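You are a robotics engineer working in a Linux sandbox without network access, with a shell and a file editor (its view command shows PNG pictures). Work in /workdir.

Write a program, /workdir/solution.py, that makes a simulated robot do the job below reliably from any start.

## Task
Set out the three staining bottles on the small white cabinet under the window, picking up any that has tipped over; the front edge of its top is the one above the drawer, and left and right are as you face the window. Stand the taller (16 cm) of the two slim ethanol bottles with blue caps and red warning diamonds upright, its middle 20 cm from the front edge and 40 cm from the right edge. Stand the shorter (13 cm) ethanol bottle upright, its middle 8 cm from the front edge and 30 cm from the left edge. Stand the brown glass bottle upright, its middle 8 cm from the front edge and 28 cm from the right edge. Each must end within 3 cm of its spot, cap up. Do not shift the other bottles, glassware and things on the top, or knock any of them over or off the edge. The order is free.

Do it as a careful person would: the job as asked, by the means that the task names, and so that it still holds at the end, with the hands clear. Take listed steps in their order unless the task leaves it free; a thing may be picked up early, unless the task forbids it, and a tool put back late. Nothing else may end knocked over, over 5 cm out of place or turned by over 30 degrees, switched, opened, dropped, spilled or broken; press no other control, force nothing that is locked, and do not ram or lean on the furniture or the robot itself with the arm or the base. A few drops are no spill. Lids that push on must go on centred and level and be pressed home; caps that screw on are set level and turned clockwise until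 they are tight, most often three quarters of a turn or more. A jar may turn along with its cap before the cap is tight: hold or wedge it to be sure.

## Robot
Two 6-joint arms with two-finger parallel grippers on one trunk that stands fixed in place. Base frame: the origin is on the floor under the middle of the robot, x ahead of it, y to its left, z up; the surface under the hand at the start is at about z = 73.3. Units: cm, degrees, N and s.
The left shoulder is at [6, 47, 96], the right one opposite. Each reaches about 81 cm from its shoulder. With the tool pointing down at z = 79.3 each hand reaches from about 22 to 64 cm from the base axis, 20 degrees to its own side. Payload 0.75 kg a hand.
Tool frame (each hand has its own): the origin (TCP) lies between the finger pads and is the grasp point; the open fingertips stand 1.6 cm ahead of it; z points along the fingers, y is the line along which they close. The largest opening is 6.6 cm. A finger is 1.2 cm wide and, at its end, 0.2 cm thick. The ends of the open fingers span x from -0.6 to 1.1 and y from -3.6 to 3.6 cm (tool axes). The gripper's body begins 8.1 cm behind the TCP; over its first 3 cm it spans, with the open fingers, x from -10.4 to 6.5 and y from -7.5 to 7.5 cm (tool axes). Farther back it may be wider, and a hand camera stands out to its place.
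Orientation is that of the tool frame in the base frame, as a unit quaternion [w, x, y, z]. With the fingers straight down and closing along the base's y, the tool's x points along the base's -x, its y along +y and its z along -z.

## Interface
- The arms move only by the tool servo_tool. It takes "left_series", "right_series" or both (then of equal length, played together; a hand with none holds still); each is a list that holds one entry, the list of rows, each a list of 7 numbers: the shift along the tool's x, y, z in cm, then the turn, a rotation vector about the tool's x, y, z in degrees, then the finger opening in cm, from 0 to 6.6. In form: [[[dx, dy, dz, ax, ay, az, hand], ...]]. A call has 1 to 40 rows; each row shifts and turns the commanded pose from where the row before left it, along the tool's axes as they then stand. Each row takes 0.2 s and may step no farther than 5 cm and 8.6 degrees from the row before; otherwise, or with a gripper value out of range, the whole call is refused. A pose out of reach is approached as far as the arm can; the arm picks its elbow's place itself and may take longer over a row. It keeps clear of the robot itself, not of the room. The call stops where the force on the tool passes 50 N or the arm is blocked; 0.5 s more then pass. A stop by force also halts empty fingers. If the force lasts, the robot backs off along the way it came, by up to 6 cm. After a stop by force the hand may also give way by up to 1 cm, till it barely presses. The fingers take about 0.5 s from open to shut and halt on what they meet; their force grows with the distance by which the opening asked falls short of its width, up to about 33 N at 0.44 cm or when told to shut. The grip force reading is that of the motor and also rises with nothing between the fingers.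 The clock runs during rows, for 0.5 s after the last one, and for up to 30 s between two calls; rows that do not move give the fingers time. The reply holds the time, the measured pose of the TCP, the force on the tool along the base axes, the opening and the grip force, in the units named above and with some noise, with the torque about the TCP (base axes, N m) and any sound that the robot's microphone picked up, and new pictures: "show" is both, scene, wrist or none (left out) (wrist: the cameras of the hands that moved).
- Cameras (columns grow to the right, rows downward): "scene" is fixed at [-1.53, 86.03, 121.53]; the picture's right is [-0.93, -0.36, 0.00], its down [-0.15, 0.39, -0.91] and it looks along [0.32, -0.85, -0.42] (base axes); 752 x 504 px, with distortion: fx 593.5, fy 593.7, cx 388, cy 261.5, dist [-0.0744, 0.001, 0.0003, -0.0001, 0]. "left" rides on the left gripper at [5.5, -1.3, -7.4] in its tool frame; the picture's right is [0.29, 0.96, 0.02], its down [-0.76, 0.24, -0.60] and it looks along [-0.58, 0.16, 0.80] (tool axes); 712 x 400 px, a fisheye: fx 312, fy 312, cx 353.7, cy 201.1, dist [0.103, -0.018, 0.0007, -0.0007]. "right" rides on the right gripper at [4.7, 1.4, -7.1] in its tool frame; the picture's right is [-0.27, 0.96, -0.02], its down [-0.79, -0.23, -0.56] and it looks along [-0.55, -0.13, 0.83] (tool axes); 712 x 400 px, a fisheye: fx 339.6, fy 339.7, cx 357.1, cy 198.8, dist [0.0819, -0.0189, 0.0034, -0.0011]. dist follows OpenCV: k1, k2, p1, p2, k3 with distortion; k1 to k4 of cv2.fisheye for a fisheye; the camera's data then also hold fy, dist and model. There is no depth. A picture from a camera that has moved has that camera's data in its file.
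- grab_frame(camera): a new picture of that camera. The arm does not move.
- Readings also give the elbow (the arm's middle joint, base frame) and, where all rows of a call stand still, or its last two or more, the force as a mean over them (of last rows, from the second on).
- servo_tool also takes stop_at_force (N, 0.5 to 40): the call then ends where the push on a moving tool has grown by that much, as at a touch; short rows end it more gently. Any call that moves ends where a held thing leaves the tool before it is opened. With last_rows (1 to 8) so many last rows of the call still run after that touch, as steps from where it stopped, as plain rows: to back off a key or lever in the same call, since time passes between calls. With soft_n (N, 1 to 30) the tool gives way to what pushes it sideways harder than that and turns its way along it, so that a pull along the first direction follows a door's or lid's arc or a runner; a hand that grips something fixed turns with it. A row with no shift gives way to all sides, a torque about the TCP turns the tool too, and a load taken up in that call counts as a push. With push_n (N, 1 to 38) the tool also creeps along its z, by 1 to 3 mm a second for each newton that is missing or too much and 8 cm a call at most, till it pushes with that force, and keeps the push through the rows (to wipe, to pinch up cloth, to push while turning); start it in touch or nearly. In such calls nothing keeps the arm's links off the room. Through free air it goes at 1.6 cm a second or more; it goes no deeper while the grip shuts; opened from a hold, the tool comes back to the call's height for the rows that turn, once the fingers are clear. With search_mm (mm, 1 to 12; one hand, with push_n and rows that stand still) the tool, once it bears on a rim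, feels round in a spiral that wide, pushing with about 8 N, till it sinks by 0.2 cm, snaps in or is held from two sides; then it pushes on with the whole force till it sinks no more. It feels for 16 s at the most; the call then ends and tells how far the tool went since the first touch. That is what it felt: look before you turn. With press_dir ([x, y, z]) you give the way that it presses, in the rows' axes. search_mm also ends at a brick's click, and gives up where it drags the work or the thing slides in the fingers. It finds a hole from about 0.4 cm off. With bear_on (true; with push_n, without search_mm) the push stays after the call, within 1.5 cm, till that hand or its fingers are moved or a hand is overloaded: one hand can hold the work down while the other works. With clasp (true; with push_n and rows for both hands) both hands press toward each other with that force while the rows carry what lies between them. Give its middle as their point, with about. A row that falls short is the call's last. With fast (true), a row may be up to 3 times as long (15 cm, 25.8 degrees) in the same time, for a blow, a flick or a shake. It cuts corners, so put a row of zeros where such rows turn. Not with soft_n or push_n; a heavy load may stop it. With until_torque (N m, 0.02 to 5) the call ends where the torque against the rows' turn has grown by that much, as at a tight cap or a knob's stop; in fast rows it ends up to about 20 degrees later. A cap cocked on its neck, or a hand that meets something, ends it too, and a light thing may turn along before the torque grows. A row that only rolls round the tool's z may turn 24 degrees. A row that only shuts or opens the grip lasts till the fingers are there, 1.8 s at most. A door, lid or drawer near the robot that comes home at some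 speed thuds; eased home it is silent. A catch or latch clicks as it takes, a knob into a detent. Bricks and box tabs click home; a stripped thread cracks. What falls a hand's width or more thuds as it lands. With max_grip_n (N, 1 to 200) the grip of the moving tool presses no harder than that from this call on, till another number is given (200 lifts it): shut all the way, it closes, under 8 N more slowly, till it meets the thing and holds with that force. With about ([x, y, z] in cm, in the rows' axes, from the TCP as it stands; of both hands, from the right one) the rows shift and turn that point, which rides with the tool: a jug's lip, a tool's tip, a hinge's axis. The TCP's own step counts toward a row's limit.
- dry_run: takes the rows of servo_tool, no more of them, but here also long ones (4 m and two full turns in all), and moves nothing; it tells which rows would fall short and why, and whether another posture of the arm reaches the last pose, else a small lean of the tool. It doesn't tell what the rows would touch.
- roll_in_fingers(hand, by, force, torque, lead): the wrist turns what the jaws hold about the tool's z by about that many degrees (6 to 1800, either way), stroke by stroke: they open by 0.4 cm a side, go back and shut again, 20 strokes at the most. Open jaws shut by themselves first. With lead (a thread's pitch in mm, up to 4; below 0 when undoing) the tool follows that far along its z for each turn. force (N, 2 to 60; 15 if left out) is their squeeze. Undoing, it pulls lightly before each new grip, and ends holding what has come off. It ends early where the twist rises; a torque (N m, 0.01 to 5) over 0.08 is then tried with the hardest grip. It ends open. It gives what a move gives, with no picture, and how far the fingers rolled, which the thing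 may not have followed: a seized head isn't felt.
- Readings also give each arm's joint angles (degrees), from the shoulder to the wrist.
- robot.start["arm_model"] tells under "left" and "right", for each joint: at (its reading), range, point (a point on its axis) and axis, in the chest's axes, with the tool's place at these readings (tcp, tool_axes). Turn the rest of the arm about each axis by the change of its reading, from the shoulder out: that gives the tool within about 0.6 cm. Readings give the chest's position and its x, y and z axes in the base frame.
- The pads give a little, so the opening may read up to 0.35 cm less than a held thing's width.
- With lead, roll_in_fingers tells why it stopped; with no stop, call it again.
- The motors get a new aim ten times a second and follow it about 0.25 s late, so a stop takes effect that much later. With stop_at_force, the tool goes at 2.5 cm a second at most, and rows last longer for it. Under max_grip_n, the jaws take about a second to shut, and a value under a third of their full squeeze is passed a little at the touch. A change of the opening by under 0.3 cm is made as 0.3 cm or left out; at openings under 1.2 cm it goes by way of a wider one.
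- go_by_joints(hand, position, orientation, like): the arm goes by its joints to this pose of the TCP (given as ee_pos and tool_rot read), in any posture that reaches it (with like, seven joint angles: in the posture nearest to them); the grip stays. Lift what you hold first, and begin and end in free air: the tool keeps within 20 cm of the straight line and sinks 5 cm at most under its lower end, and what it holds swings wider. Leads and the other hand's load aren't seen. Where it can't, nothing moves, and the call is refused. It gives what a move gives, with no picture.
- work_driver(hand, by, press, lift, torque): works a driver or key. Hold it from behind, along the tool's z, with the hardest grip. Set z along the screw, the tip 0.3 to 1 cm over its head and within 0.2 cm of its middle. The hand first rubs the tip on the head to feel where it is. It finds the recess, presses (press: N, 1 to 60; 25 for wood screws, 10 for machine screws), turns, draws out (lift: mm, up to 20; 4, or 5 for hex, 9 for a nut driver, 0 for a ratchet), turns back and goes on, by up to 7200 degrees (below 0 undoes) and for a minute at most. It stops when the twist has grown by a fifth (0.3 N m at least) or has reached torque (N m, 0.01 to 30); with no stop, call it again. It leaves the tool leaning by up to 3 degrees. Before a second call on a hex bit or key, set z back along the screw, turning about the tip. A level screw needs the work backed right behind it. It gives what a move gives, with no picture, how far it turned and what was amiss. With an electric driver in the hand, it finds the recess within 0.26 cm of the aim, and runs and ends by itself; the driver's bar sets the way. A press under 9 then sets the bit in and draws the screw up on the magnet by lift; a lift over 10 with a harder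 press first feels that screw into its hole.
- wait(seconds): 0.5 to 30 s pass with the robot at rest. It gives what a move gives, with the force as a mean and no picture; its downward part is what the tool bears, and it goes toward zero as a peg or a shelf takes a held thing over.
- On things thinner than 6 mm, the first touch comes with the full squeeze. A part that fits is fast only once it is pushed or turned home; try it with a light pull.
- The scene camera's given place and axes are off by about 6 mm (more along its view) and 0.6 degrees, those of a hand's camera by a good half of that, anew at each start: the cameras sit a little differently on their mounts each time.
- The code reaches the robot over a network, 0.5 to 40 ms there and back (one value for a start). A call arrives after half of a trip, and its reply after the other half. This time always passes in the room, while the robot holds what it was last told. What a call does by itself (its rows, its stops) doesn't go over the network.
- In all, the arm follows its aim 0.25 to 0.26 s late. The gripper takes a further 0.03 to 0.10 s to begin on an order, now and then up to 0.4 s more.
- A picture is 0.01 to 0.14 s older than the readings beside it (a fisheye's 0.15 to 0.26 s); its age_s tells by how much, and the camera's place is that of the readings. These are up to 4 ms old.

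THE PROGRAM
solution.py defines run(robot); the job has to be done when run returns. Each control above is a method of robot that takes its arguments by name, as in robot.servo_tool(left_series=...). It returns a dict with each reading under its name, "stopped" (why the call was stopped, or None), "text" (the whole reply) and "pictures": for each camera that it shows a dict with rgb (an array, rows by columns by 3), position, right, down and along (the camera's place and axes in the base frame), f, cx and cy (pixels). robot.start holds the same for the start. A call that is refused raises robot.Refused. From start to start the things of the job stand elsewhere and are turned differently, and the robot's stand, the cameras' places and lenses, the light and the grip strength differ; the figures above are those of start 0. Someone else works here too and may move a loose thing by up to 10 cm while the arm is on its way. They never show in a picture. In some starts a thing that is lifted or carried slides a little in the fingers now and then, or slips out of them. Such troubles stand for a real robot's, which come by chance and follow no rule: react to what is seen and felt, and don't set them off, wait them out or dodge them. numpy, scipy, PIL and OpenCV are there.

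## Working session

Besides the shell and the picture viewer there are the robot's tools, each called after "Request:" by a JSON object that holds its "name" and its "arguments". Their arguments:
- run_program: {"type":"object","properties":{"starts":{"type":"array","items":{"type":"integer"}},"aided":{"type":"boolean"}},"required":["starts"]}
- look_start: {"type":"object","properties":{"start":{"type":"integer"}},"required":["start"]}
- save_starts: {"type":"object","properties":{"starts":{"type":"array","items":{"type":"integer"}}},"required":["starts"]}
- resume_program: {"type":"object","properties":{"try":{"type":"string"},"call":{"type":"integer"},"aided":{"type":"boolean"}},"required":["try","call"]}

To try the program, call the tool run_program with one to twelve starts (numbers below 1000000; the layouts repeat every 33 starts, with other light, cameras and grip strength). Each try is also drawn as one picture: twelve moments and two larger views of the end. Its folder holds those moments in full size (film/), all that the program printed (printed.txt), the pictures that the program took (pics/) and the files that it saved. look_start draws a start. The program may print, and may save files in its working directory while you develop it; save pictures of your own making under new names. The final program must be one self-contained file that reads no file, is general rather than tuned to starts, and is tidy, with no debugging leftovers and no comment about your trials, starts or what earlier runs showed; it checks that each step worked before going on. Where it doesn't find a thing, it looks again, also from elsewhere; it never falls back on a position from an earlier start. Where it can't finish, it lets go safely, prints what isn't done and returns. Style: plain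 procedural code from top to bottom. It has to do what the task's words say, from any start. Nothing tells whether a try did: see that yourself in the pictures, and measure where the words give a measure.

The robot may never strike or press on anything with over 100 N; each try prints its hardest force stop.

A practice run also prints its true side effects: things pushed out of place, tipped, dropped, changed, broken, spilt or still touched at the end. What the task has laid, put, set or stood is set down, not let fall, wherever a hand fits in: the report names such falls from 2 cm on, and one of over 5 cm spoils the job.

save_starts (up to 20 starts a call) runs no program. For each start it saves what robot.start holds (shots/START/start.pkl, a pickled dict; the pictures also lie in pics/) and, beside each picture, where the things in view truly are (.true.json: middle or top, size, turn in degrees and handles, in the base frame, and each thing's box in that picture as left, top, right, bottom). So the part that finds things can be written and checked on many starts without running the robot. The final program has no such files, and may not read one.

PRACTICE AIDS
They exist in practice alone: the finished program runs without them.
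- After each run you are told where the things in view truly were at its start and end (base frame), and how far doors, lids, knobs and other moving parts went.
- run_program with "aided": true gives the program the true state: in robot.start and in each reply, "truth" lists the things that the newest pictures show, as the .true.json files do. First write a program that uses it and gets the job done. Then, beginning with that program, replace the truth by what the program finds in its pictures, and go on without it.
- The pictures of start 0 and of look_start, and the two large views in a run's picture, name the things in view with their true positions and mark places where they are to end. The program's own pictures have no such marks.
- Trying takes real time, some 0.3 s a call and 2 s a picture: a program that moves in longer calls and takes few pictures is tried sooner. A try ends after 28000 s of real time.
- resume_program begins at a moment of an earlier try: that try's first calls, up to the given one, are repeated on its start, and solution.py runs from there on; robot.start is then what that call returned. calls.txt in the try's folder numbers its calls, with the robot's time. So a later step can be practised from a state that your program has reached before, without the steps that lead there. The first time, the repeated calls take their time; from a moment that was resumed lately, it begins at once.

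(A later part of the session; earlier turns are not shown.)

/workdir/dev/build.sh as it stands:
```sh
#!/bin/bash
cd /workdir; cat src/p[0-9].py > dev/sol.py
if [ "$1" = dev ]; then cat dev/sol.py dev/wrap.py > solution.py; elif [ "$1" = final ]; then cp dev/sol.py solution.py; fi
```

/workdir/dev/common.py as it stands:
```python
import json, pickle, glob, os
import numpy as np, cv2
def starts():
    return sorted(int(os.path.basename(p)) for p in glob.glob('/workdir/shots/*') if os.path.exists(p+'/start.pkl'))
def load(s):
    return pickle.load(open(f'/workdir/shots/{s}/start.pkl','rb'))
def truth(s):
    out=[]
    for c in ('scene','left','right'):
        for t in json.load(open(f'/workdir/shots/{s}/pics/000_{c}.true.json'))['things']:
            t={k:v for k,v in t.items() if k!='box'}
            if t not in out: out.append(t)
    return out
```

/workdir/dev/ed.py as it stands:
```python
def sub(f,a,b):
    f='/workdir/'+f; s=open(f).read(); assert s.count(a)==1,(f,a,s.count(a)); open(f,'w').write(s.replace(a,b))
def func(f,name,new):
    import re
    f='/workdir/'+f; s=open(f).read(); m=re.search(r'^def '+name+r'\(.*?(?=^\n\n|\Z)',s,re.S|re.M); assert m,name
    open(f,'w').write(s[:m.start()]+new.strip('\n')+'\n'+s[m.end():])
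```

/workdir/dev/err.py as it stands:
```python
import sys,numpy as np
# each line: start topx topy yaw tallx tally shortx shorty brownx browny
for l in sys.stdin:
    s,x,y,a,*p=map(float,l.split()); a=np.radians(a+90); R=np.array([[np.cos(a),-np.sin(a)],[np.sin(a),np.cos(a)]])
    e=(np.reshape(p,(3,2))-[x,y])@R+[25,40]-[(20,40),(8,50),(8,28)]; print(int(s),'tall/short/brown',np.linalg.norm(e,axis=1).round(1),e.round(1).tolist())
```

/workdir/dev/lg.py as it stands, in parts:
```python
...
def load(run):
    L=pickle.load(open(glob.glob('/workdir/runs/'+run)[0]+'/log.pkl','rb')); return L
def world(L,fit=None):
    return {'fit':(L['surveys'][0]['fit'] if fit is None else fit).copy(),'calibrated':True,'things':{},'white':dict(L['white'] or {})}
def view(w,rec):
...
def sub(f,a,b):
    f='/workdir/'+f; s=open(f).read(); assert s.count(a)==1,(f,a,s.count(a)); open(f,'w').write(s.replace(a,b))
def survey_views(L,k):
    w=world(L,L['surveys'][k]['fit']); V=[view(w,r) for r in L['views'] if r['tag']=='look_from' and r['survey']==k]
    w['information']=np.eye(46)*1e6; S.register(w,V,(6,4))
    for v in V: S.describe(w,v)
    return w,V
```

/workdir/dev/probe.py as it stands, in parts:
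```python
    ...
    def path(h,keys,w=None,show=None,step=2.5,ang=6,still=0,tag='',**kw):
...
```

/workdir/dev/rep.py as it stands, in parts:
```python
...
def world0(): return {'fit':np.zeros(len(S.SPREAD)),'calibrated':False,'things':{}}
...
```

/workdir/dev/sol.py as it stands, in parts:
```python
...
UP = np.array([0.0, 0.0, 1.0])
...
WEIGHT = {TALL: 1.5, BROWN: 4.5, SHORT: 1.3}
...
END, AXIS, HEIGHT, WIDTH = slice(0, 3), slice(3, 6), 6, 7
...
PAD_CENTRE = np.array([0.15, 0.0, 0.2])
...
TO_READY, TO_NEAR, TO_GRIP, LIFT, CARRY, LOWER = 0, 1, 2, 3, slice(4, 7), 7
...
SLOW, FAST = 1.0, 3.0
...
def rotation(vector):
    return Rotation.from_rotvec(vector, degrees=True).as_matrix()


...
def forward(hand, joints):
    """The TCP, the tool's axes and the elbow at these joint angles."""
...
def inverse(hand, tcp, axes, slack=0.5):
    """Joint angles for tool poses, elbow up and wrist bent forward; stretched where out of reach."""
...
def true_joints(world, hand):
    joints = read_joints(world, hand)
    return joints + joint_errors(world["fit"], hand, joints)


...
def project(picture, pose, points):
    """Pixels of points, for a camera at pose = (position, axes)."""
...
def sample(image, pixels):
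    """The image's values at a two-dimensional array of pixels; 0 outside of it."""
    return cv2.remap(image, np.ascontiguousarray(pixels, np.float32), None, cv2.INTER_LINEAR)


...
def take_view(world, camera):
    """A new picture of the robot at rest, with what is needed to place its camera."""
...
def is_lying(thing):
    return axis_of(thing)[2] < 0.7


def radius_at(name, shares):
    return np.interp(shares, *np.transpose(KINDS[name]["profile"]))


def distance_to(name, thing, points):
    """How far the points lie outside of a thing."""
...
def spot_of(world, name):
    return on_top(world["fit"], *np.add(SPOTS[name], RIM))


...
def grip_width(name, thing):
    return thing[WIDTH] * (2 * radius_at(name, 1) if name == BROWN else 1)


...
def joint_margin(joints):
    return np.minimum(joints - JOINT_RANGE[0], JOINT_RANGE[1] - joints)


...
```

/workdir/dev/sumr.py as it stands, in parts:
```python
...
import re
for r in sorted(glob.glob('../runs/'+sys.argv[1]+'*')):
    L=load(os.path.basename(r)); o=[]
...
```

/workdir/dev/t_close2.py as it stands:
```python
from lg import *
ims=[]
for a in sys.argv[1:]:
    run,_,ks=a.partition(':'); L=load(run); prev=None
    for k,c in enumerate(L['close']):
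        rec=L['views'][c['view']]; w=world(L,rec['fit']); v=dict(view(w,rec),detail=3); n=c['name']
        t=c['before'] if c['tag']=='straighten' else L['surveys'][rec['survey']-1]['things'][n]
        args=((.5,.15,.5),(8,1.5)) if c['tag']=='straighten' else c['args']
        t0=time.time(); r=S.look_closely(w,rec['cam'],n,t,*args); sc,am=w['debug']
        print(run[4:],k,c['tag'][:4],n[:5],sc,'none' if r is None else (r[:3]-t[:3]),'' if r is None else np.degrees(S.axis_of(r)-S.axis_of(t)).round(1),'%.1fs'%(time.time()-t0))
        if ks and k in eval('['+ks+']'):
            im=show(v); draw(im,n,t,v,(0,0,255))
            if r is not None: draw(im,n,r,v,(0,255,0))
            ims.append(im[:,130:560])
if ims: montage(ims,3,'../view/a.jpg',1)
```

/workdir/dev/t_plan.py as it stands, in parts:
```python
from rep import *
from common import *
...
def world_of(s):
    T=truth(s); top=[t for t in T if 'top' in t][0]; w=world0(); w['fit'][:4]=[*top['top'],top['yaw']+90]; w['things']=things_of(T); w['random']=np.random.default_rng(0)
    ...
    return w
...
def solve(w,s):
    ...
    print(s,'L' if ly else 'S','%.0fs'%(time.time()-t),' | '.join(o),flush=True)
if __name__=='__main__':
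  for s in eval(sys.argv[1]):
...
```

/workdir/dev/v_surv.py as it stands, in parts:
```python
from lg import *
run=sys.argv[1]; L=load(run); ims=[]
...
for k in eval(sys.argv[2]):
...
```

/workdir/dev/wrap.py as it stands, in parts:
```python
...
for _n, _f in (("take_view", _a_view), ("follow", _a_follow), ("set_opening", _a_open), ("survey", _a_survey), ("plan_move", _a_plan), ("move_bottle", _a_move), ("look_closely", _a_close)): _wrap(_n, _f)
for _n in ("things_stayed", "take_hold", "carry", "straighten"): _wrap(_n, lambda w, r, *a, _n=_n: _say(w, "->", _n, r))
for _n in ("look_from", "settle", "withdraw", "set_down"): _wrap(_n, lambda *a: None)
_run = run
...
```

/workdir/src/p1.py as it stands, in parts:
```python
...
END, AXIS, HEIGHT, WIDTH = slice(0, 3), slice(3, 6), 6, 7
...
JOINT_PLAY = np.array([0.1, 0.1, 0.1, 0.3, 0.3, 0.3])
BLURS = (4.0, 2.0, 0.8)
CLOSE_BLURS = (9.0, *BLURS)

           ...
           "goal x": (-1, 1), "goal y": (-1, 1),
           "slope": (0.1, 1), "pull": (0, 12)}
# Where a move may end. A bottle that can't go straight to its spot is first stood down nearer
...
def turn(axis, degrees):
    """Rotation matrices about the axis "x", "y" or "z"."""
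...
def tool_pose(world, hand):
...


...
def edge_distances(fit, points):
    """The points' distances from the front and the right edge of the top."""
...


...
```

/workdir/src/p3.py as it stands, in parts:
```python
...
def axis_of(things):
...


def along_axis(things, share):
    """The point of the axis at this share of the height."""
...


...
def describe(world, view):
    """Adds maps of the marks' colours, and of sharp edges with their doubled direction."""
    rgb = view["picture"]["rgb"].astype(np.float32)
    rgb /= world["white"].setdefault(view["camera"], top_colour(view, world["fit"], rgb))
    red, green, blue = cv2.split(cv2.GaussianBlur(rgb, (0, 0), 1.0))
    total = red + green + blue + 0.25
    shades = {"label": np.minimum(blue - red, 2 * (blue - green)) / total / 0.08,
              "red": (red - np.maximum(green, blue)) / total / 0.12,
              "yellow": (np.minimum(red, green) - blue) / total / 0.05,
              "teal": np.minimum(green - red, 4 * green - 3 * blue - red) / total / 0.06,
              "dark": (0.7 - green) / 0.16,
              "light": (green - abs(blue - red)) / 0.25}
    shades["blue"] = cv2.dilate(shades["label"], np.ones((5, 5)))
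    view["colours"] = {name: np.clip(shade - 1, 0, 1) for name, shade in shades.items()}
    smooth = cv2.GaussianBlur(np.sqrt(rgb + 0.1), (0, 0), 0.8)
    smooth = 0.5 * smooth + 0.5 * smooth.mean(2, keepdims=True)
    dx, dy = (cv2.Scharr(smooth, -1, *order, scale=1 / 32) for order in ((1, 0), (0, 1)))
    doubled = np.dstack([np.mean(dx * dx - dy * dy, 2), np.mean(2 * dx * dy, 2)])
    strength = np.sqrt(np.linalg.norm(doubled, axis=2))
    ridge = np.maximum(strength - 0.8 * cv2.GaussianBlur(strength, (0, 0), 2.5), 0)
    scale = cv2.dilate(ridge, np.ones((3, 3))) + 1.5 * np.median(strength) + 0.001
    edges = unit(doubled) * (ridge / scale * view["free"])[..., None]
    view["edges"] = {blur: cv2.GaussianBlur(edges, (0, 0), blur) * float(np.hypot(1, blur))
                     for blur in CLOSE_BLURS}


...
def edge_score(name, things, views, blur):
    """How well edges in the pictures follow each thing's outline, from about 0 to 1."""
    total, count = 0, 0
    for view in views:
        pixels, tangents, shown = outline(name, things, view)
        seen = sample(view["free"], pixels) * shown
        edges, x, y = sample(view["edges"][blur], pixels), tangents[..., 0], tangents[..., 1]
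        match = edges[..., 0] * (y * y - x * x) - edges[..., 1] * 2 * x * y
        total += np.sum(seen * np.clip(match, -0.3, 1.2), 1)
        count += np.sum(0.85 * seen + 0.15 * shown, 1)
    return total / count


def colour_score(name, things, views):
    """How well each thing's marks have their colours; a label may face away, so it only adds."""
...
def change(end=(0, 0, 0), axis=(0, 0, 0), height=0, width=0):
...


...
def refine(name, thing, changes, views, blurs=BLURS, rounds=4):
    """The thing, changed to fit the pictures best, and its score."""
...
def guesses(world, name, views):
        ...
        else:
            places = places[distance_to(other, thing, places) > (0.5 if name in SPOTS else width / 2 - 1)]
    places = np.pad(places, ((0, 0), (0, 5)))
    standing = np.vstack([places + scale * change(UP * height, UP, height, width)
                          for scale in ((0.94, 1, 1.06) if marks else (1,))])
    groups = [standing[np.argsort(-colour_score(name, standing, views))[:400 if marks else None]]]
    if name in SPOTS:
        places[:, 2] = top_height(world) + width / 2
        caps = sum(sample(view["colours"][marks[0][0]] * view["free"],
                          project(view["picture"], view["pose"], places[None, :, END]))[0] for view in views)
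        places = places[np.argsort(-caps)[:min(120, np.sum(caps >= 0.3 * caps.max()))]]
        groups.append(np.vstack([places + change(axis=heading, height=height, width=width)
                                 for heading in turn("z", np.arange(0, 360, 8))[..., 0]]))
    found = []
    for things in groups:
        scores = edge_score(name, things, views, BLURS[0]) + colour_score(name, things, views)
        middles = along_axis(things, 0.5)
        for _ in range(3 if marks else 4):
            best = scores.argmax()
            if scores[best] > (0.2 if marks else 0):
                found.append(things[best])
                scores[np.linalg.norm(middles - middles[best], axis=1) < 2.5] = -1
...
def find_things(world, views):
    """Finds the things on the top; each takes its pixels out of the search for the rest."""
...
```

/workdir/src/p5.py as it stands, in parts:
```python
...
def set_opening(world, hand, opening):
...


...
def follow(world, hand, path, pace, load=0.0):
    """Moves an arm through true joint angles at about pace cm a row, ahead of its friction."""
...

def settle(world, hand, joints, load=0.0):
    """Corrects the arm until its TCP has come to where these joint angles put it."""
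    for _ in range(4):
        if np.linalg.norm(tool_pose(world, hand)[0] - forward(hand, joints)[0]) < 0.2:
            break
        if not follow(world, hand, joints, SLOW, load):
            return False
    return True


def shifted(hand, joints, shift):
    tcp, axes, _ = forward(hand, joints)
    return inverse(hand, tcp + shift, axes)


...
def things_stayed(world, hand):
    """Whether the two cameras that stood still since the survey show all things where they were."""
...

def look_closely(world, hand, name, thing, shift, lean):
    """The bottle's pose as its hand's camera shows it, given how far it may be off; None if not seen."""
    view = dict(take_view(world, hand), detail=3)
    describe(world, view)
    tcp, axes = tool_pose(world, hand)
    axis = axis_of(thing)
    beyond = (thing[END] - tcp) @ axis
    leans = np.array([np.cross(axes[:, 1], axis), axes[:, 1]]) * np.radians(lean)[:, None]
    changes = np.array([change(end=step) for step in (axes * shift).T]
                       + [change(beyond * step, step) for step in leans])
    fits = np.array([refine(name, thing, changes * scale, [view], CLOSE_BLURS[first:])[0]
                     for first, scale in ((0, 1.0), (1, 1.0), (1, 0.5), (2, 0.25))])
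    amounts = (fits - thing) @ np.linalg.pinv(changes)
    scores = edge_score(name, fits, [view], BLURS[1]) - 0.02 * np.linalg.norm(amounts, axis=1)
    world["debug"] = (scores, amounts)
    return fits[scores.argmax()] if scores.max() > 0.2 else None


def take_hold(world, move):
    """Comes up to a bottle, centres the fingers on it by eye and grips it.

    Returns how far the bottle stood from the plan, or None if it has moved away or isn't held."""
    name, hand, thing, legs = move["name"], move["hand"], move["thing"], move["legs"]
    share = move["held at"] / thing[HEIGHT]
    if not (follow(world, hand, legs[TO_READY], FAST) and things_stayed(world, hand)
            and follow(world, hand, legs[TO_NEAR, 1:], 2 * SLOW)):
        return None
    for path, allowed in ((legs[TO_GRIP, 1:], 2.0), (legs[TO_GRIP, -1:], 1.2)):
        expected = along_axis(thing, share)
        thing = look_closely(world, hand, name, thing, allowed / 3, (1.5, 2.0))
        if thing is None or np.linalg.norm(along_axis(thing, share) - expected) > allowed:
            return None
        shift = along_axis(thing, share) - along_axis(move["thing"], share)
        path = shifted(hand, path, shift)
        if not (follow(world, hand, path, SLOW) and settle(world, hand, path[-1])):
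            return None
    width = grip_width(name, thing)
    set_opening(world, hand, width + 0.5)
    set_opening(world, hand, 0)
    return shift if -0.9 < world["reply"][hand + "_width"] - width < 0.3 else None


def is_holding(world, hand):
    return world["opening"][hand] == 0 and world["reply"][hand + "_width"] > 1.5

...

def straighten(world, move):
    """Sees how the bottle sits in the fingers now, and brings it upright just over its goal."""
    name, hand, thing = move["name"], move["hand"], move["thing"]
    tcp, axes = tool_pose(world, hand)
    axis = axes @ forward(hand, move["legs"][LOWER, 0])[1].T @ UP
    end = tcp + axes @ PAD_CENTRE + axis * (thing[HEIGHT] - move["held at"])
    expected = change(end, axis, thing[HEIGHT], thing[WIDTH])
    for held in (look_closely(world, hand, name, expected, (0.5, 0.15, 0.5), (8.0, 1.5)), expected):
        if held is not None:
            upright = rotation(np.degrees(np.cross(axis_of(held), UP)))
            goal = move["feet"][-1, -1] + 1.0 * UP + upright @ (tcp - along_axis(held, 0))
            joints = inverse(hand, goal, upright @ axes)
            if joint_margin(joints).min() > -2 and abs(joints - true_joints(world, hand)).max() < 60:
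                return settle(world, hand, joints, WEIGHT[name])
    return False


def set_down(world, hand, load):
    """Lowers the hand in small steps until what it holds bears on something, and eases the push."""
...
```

```bash
cd /workdir/dev
python - <<'EOF'
from ed import *
func('src/p5.py','look_closely','''
def look_closely(world, hand, name, thing, shift, lean):
    """The bottle's pose as its hand's camera shows it, given how far it may be off; None if not seen."""
    view = dict(take_view(world, hand), detail=3)
    describe(world, view)
    tcp, axes = tool_pose(world, hand)
    axis = axis_of(thing)
    beyond = (thing[END] - tcp) @ axis
    leans = np.array([np.cross(axes[:, 1], axis), axes[:, 1]]) * np.radians(lean)[:, None]
    changes = np.array([change(end=step) for step in (axes * shift).T]
                       + [change(beyond * step, step) for step in leans])
    fits = []
    for scale in np.linspace(0.1, 1.5, 10):
        tries = thing + world["random"].normal(0, scale, (500, len(changes))) @ changes
        scores = edge_score(name, tries, [view], WIDE_BLUR) + colour_score(name, tries, [view])
        fits.append(refine(name, tries[scores.argmax()], 0.35 * changes, [view], rounds=3)[0])
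    amounts = np.linalg.norm((fits - thing) @ np.linalg.pinv(changes), axis=1)
    scores = edge_score(name, np.array(fits), [view], BLURS[1]) - 0.02 * amounts
    world["debug"] = (np.sort(scores)[::-3], amounts)
    return fits[scores.argmax()] if scores.max() > 0.25 else None
''')
sub('src/p1.py','''BLURS = (4.0, 2.0, 0.8)
CLOSE_BLURS = (9.0, *BLURS)''','''WIDE_BLUR, BLURS = 9.0, (4.0, 2.0, 0.8)''')
sub('src/p3.py','for blur in CLOSE_BLURS}','for blur in (WIDE_BLUR, *BLURS)}')
sub('src/p3.py','shades["blue"] = cv2.dilate(shades["label"], np.ones((5, 5)))','shades["blue"] = 1.7 * cv2.dilate(shades["label"], np.ones((5, 5)))')
sub('src/p3.py','''        caps = sum(sample(view["colours"][marks[0][0]] * view["free"],
                          project(view["picture"], view["pose"], places[None, :, END]))[0] for view in views)
        places = places[np.argsort(-caps)[:min(120, np.sum(caps >= 0.3 * caps.max()))]]
        groups.append(np.vstack([places + change(axis=heading, height=height, width=width)
                                 for heading in turn("z", np.arange(0, 360, 8))[..., 0]]))
''','''        votes = sum(sample(view["colours"][marks[0][0]] * view["free"],
                           project(view["picture"], view["pose"], places[None, :, END]))[0] for view in views)
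        places = places[np.argsort(-votes)[:150]]
        for to_end in (0, 0.45 * height):
            groups.append(np.vstack([places + change(to_end * heading, heading, height, width)
                                     for heading in turn("z", np.arange(0, 360, 9))[..., 0]]))
''')
sub('dev/lg.py',"'things':{},","'things':{},'random':np.random.default_rng(0),")
sub('dev/t_close2.py',"((.5,.15,.5),(8,1.5))","((1,.15,1),(8,1.5))")
sub('dev/t_close2.py',"        print(run","        if c['tag']=='straighten' or sc[0]-sc[1]>.03 or sc[0]<.4: print(run")
EOF
./build.sh; export OMP_NUM_THREADS=1; python t_close2.py 008_start0 008_start5 009_start1:2,10 009_start13:2 009_start14 009_start32 009_start34:5 009_start46:8,11
```

```text
start0 2 stra tall  [0.62 0.42 0.41 0.4 ] [-0.57 -0.21  1.1 ] [24.9 11.1 -7.1] 1.1s
start0 5 stra brown [0.47 0.46 0.14 0.08] [ 0.02 -0.07 -0.54] [-1.4  0.9 -0. ] 1.4s
start0 8 stra short [0.46 0.46 0.46 0.35] [ 0.01 -0.01  0.05] [ 0.2  0.6 -0. ] 1.2s
start5 0 take tall  [0.4  0.4  0.39 0.38] [ 0.2  -0.03  0.1 ] [ 0.4  0.2 -0. ] 1.3s
start5 2 stra tall  [0.42 0.42 0.42 0.42] [-0.03  0.11  0.02] [-0.8 -0.8 -0. ] 1.2s
start5 3 take brown [0.35 0.34 0.14 0.11] [ 0.01 -0.06  0.29] [ 0.   0.2 -0. ] 1.4s
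start5 5 stra brown [0.4  0.39 0.37 0.06] [-0.05  0.06  0.01] [ 0.7  0.9 -0. ] 1.5s
start5 8 stra short [0.43 0.43 0.43 0.42] [-0.05  0.05  0.67] [-0.4  1.2 -0. ] 1.1s
start1 0 take brown [0.39 0.25 0.21 0.15] [-0.12 -0.09  0.2 ] [ 0.4  0.3 -0. ] 1.3s
start1 2 stra brown [0.38 0.38 0.15 0.1 ] [-0.43  0.17 -1.84] [-1.6  1.1 -0. ] 1.3s
start1 5 stra short [0.49 0.48 0.48 0.48] [ 0.19 -0.17 -0.1 ] [ 0.8 -1.3 -0. ] 1.0s
start1 7 take tall  [0.39 0.39 0.39 0.36] [ 0.03 -0.01 -0.03] [-0.   0.1 -0.4] 1.0s
start1 10 stra tall  [0.41 0.41 0.41 0.35] [0.14 0.25 0.36] [-0.2 -1.9 -0. ] 1.1s
start13 2 stra tall  [0.36 0.36 0.36 0.33] [-0.63 -0.53  0.24] [-5.2 -4.2 -0.4] 1.2s
start13 3 take brown [0.33 0.23 0.22 0.11] [ 0.29 -0.02  0.  ] [-0.1 -0.1 -0. ] 1.3s
start13 5 stra brown [0.45 0.42 0.21 0.11] [-0.06 -0.01 -0.03] [ 2.1 -0.3 -0. ] 1.2s
start13 8 stra short [0.47 0.47 0.47 0.46] [0.07 0.04 0.16] [-0.4 -0.1 -0. ] 1.0s
start14 2 stra tall  [0.42 0.41 0.4  0.38] [ 0.66 -0.03  0.34] [ 1.4  0.5 -0. ] 1.1s
start14 3 take brown [0.39 0.38 0.37 0.18] [-0.2   0.36  0.17] [ 0.  -0.6 -0. ] 1.2s
start14 5 stra brown [0.46 0.46 0.45 0.1 ] [-0.04  0.03  0.16] [ 0.5  1.5 -0. ] 1.2s
start14 8 stra short [0.42 0.42 0.41 0.35] [ 0.15 -0.22  0.04] [ 0.4 -0.4 -0. ] 1.0s
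start32 4 stra brown [0.5  0.17 0.16 0.14] [-0.05  0.05  0.07] [-0.2  0.7 -0. ] 1.2s
start32 7 stra short [0.54 0.54 0.54 0.46] [-0.24  0.17 -0.15] [ 0.7 -1.  -0. ] 1.1s
start32 9 take tall  [ 0.06  0.04  0.01 -0.01] none  1.1s
start32 12 stra tall  [0.47 0.47 0.47 0.47] [-0.04 -0.08  0.04] [-2.5 -1.1 -0.1] 1.1s
start34 0 take brown [0.41 0.29 0.24 0.1 ] [-0.4   0.01  0.28] [ 0.4  0.  -0. ] 1.3s
start34 2 stra brown [0.43 0.43 0.38 0.07] [0.   0.09 0.16] [-0.1  0.8  0. ] 1.3s
start34 5 stra tall  [0.4  0.4  0.39 0.33] [-0.12 -0.31 -0.23] [-1.3 -2.  -0. ] 1.2s
start34 8 stra short [0.41 0.41 0.31 0.24] [-0.08 -0.09  0.16] [-1.8 -0.4 -0. ] 1.1s
start46 2 stra brown [0.5  0.5  0.5  0.49] [ 0.17 -0.01 -0.04] [ 1.   1.2 -0. ] 1.3s
start46 5 stra short [0.45 0.43 0.42 0.28] [-0.05 -0.13  0.14] [-1.8 -2.1 -0.1] 1.1s
start46 8 stra tall  [0.41 0.38 0.36 0.09] [0.33 0.32 0.18] [ -0.1 -13.3  -1.5] 1.2s
start46 11 stra tall  [0.45 0.45 0.28 0.23] [0.57 0.12 0.2 ] [ 2.2  0.4 -0. ] 1.2s/workdir/dev/sol.py:555: RuntimeWarning: invalid value encountered in divide
  return total / count
```

View /workdir/view/a.jpg

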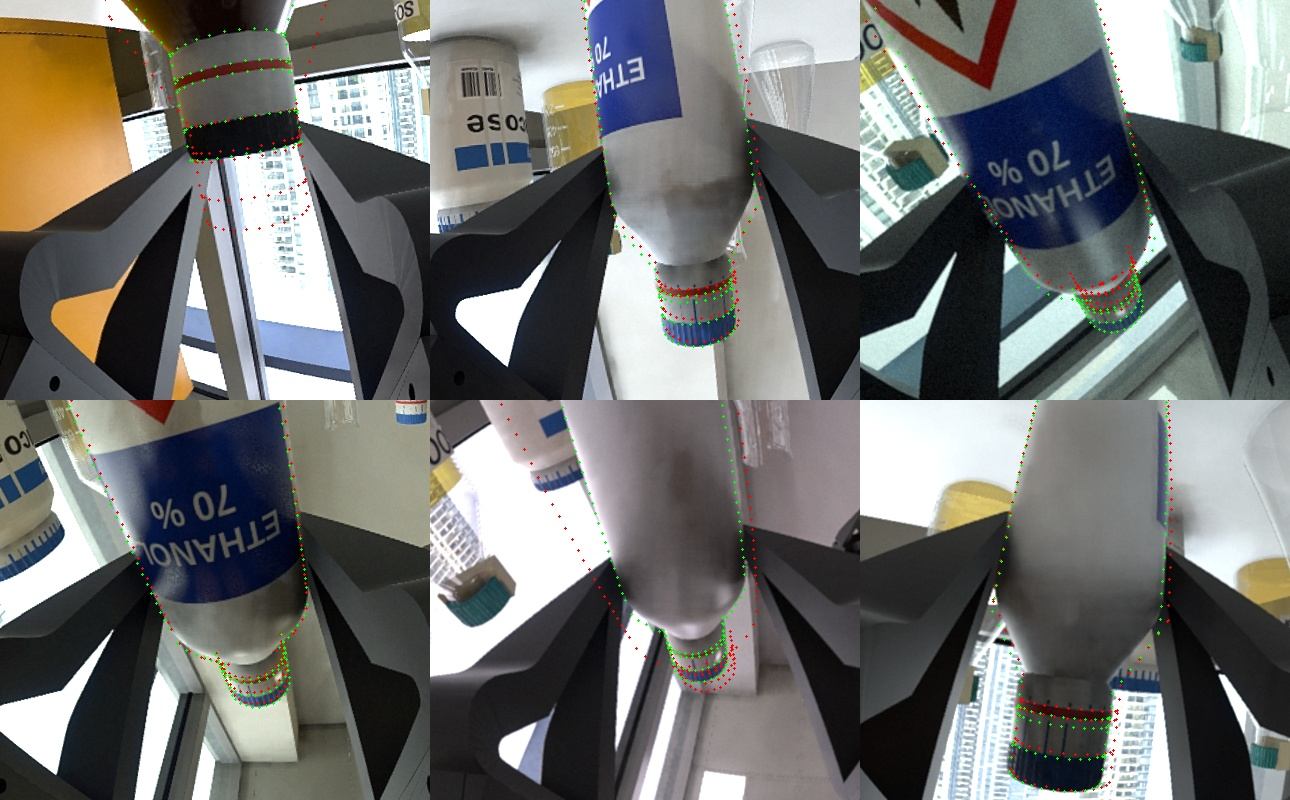

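```bash
cd /workdir/dev; python - <<'EOF'
from ed import *
sub('src/p3.py','count += np.sum(0.85 * seen + 0.15 * shown, 1)','count += np.sum(0.85 * seen + 0.085, 1)')
func('src/p5.py','take_hold','''
def take_hold(world, move):
    """Comes up to a bottle step by step, centring the fingers on it by eye, and grips it.

    Returns how far the bottle stood from the plan, or None if it has moved away or isn't held."""
    name, hand, thing, legs = move["name"], move["hand"], move["thing"], move["legs"]
    share = move["held at"] / thing[HEIGHT]
    if not (follow(world, hand, legs[TO_READY], FAST) and things_stayed(world, hand)
            and follow(world, hand, legs[TO_NEAR, 1:], 2 * SLOW)):
        return None
    shift = np.zeros(3)
    for joints in legs[TO_GRIP, [2, 4, 6, 8, 8]]:
        seen = look_closely(world, hand, name, thing + change(end=shift), 0.45, (1.5, 2.0))
        if seen is None:
            return None
        surprise = along_axis(seen, share) - along_axis(thing, share) - shift
        shift += 0.7 * surprise
        if np.linalg.norm(surprise) > 1.5 or not follow(world, hand, shifted(hand, joints, shift), SLOW):
            return None
    if not settle(world, hand, shifted(hand, legs[TO_GRIP, -1], shift)):
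        return None
    width = grip_width(name, thing)
    set_opening(world, hand, width + 0.5)
    set_opening(world, hand, 0)
    return shift if -0.9 < world["reply"][hand + "_width"] - width < 0.3 else None
''')
func('src/p5.py','straighten','''
def straighten(world, move):
    """Sees how the bottle sits in the fingers now, and brings it upright just over its goal."""
    name, hand, thing = move["name"], move["hand"], move["thing"]
    tcp, axes = tool_pose(world, hand)
    axis = axes @ forward(hand, move["legs"][LOWER, 0])[1].T @ UP
    end = tcp + axes @ PAD_CENTRE + axis * (thing[HEIGHT] - move["held at"])
    held = look_closely(world, hand, name, change(end, axis, *thing[[HEIGHT, WIDTH]]), (1, 0.15, 1), (8.0, 1.5))
    if held is None:
        return
    for part in (1, 0.5, 0):
        upright = rotation(part * np.degrees(np.cross(axis_of(held), UP)))
        goal = move["feet"][-1, -1] + 1.2 * UP + upright @ (tcp - along_axis(held, 0))
        joints = inverse(hand, goal, upright @ axes)
        if joint_margin(joints).min() > -2 and abs(joints - true_joints(world, hand)).max() < 60:
            settle(world, hand, joints, WEIGHT[name])
            return
''')
func('src/p5.py','settle','''
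def settle(world, hand, joints, load=0.0):
    """Corrects the arm until its TCP has come to where these joint angles put it, or comes no nearer."""
    misses = [np.inf, np.inf]
    for _ in range(4):
        misses.append(np.linalg.norm(tool_pose(world, hand)[0] - forward(hand, joints)[0]))
        if misses[-1] < 0.2 or abs(misses[-1] - misses[-3]) < 0.1:
            break
        if not follow(world, hand, joints, SLOW, load):
            return False
    return True
''')
sub('dev/wrap.py','"take_hold", "carry", "straighten")','"take_hold", "carry")')
sub('dev/wrap.py','"withdraw", "set_down")','"withdraw", "set_down", "straighten")')
EOF
./build.sh; cat > t_surv.py <<'EOF'
from lg import *
for r in sorted(sum([glob.glob('../runs/'+a+'*') for a in sys.argv[2:]],[])):
    L=load(os.path.basename(r))
    for k in eval(sys.argv[1]):
        if k>=len(L['surveys']): continue
        w,V=survey_views(L,k); t0=time.time(); S.find_things(w,V); t0=time.time()-t0; old=L['surveys'][k]['things']; o=[]
        for n in S.KINDS:
            if n not in w['things']: o.append('NO '+n)
            elif n not in old: o.append('new '+n)
            else:
                d=np.linalg.norm(S.along_axis(old[n],.5)-S.along_axis(w['things'][n],.5))
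                if d>.35: o.append('%s %.1f'%(n,d))
        print(r[8:],k,'%.0fs'%t0,np.array([S.edge_score(n,w['things'][n][None],V,.8)[0] for n in S.SPOTS if n in w['things']]),' | '.join(o),flush=True)
EOF
export OMP_NUM_THREADS=1; (python t_surv.py '[0,1]' 008 009_start1 > /tmp/a.txt &  python t_surv.py '[0,1,4]' 009_start3 009_start4 >/tmp/b.txt; wait); cat /tmp/a.txt /tmp/b.txt; python t_close2.py 008_start0 009_start13
```

```text
008_start0 0 21s [0.33 0.52 0.36] 
008_start0 1 19s [0.39 0.5  0.36] 
008_start5 0 19s [0.33 0.41 0.32] 
008_start5 1 20s [0.4  0.43 0.33] 
009_start1 0 20s [0.31 0.45 0.36] 
009_start1 1 20s [0.32 0.34 0.35] 
009_start13 0 20s [0.33 0.5  0.32] 
009_start13 1 19s [0.36 0.48 0.32] 
009_start14 0 18s [0.32 0.49 0.33] 
009_start14 1 16s [0.42 0.48 0.34] 
009_start32 0 21s [0.28 0.5  0.34] tall ethanol bottle 7.5
009_start32 1 20s [0.27 0.51 0.34] tall ethanol bottle 5.0
009_start32 4 19s [0.28 0.39 0.34] 
009_start34 0 20s [0.32 0.46 0.31] 
009_start34 1 20s [0.31 0.37 0.32] 
009_start46 0 20s [0.32 0.51 0.36] 
009_start46 1 19s [0.33 0.39 0.36] 
009_start46 4 19s [0.39 0.39 0.37] 
start0 2 stra tall  [0.43 0.42 0.42 0.41] [-1.11 -0.46  0.49] [-10.4  -4.3  -1. ] 0.9s
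start0 5 stra brown [0.48 0.47 0.14 0.07] [ 0.02 -0.07 -0.54] [-1.4  0.9 -0. ] 1.1s
start0 8 stra short [0.47 0.47 0.47 0.35] [0.01 0.01 0.06] [ 0.3  0.7 -0. ] 0.9s
start13 2 stra tall  [0.37 0.37 0.36 0.34] [-0.89 -0.64 -0.32] [-7.3 -5.2 -0.7] 0.9s
start13 3 take brown [0.35 0.24 0.23 0.12] [ 0.12 -0.    0.05] [ 0.  -0.2 -0. ] 1.0s
start13 5 stra brown [0.45 0.43 0.21 0.12] [-0.05  0.   -0.02] [ 1.8 -0.  -0. ] 1.0s
start13 8 stra short [0.48 0.48 0.48 0.47] [0.08 0.04 0.16] [-0.4 -0.1 -0. ] 0.9s
```

```bash
cd /workdir/dev; python - <<'EOF'
from ed import *
sub('src/p1.py','"slope": (0.1, 1)','"slope": (0.1, 0.6)')
sub('src/p5.py','''        surprise = along_axis(seen, share) - along_axis(thing, share) - shift
        shift += 0.7 * surprise
        if np.linalg.norm(surprise) > 1.5 or''','''        off_plan = along_axis(seen, share) - along_axis(thing, share)
        shift += 0.7 * (off_plan - shift)
        if np.linalg.norm(off_plan) > 1.8 or''')
sub('dev/t_plan.py','from rep import *','from lg import *\ndef world0(): return {"fit":np.zeros(len(S.SPREAD)),"calibrated":False,"things":{}}')
EOF
./build.sh; cat > t_rand.py <<'EOF'
from t_plan import *
mode=sys.argv[1]
def make(mode,i):
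    R=np.random.default_rng(i); s=[k for k in range(33) if k not in (4,8)][R.integers(31)]; w=world_of(s); T=w['things']
    names=list(S.SPOTS); n=names[i%3] if mode!='tall' else S.TALL; t0=T[n]
    for m in names[:names.index(n)]: T[m]=S.change(S.spot_of(w,m)+S.UP*T[m][6],S.UP,*T[m][6:])
    while True:
        c=S.along_axis(t0,.5)
        if mode=='move':
            t=t0.copy(); t[:3]+=S.turn('z',R.uniform(0,360))[:,0]*R.uniform(4,10)
            if not S.is_lying(t): t[2]=w['fit'][2]+t[6]
        else:
            c=c+R.uniform()*(S.spot_of(w,n)-c)+R.normal(0,5,3); c[2]=w['fit'][2]+t0[7]/2; a=S.turn('z',R.uniform(0,360))[:,0]; t=S.change(c+a*t0[6]/2,a,*t0[6:])
        h=np.linspace(0,1,12); P=S.along_axis(t,h); e=S.edge_distances(w['fit'],S.along_axis(t,.4))
        if min((S.distance_to(m,o,P)-S.radius_at(n,h)*t[7]).min() for m,o in T.items() if m!=n)>0 and e.min()>3: break
    T[n]=t; return w,'%d/%d %s uv%s h%d'%(i,s,n[:5],e.round(),np.degrees(np.arctan2(t[4],t[3])))
if __name__=='__main__':
    for i in eval(sys.argv[2]): solve(*make(mode,i))
EOF
export OMP_NUM_THREADS=1; (timeout 560 python t_rand.py lie 'range(24)' > /tmp/a.txt & timeout 560 python t_rand.py move 'range(30)' >/tmp/b.txt; wait); cut -c1-250 /tmp/a.txt; grep -e NONE -e '>' /tmp/b.txt | cut -c1-250; wc -l /tmp/b.txt
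```

```text
0/28 tall  uv[24. 30.] h-66 L 23s short l 0.3 | brown r>spot c1.4 cl0.9 p70 sw50 hop0.2 q3 65 q5 39 | tall  r 1.3
1/16 brown uv[12. 21.] h152 S 5s brown r 1.1 | short l 0.3
2/27 short uv[ 8. 45.] h-97 S 2s short r>spot c1.6 cl1.4 p73 sw119 hop0.0 q3 62 q5 33
3/27 tall  uv[25. 19.] h155 L 8s tall  r 0.8 | brown r 0.4 | short l 0.3
4/24 brown uv[28. 29.] h135 S 13s short l 0.2 | NONE
5/22 short uv[ 9. 53.] h138 S 3s short l 0.8
6/15 tall  uv[26. 33.] h3 L 33s brown r 0.6 | short l 0.2 | tall  r>open c2.7 cl2.3 p105 sw76 hop0.0 q3 50 q5 44 | tall  r>spot c2.2 cl1.6 p92 sw12 hop0.0 q3 48 q5 44
7/31 brown uv[ 8. 25.] h-45 S 5s brown r>spot c1.3 cl1.1 p83 sw24 hop0.1 q3 75 q5 55 | short l 0.3
8/24 short uv[14. 57.] h86 S 16s short l>open c2.1 cl1.2 p86 sw-4 hop0.0 q3 79 q5 47 | short l 0.5
9/15 tall  uv[10. 27.] h-30 L 8s tall  r 0.6 | brown r 0.5 | short l 0.2
10/26 brown uv[22. 23.] h48 S 5s brown r 1.0 | short l 0.3
11/5 short uv[16. 53.] h-25 S 3s short l>spot c2.2 cl0.8 p93 sw-70 hop0.3 q3 54 q5 42
12/20 tall  uv[24. 42.] h82 L 8s tall  l>spot c1.7 cl1.5 p56 sw-81 hop0.0 q3 50 q5 40 | brown r 0.4 | short l 0.3
13/29 brown uv[15. 29.] h-19 S 5s brown r 0.6 | short l 0.3
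14/5 short uv[ 5. 41.] h-162 S 3s short r 1.0
15/30 tall  uv[12. 30.] h52 L 8s tall  r 1.0 | brown r 0.4 | short l 0.4
16/18 brown uv[23. 29.] h7 S 5s brown r>spot c1.5 cl2.4 p105 sw97 hop0.1 q3 45 q5 33 | short l 0.2
17/24 short uv[ 7. 49.] h138 S 3s short l 0.7
18/29 tall  uv[26. 29.] h-156 L 8s tall  r 0.8 | brown r 0.4 | short l 0.3
19/20 brown uv[12. 27.] h-101 S 5s brown r 1.2 | short l 0.3
20/29 short uv[ 9. 55.] h-129 S 3s short l 0.4
21/11 tall  uv[10. 42.] h-6 L 8s tall  l 0.5 | brown r 0.4 | short l 0.2
22/25 brown uv[17. 21.] h-4 S 5s brown r 0.8 | short l 0.3
23/1 short uv[ 7. 43.] h-52 S 3s short l>spot c1.8 cl1.8 p78 sw103 hop0.0 q3 47 q5 39
0/28 tall  uv[18. 24.] h8 L 13s brown r 1.0 | tall  r>spot c1.7 cl1.4 p85 sw68 hop0.0 q3 51 q5 47 | short l 0.3
3/27 tall  uv[25. 15.] h-3 L 23s brown r 0.4 | short l 0.3 | tall  r>near c3.6 cl1.0 p102 sw96 hop0.1 q3 62 q5 35 | tall  r 0.4
12/20 tall  uv[22. 17.] h-4 L 8s tall  r>spot c1.4 cl1.2 p88 sw-5 hop0.0 q3 83 q5 28 | brown r 0.4 | short l 0.3
15/30 tall  uv[25. 17.] h-9 L 36s brown r 0.6 | short l 0.4 | tall  r>open c2.1 cl1.4 p105 sw34 hop0.0 q3 69 q5 43 | tall  r>near c3.3 cl1.5 p103 sw57 hop0.0 q3 45 q5 44 | tall  r 0.6
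21/11 tall  uv[25. 25.] h29 L 26s brown r>spot c1.4 cl0.9 p87 sw-23 hop0.0 q3 85 q5 36 | short l 0.2 | tall  r>near c3.4 cl1.7 p105 sw49 hop0.1 q3 45 q5 44 | tall  r 0.4
24/13 tall  uv[11. 24.] h13 L 8s tall  r>spot c1.4 cl1.2 p84 sw13 hop0.0 q3 60 q5 35 | brown r 0.5 | short l 0.4
27/0 tall  uv[15. 25.] h6 L 8s tall  r>spot c1.4 cl2.0 p94 sw24 hop0.0 q3 61 q5 43 | brown r 0.4 | short l 0.3
30 /tmp/b.txt
```

```bash
cd /workdir; dev/build.sh dev
```

```text
(no output)
```

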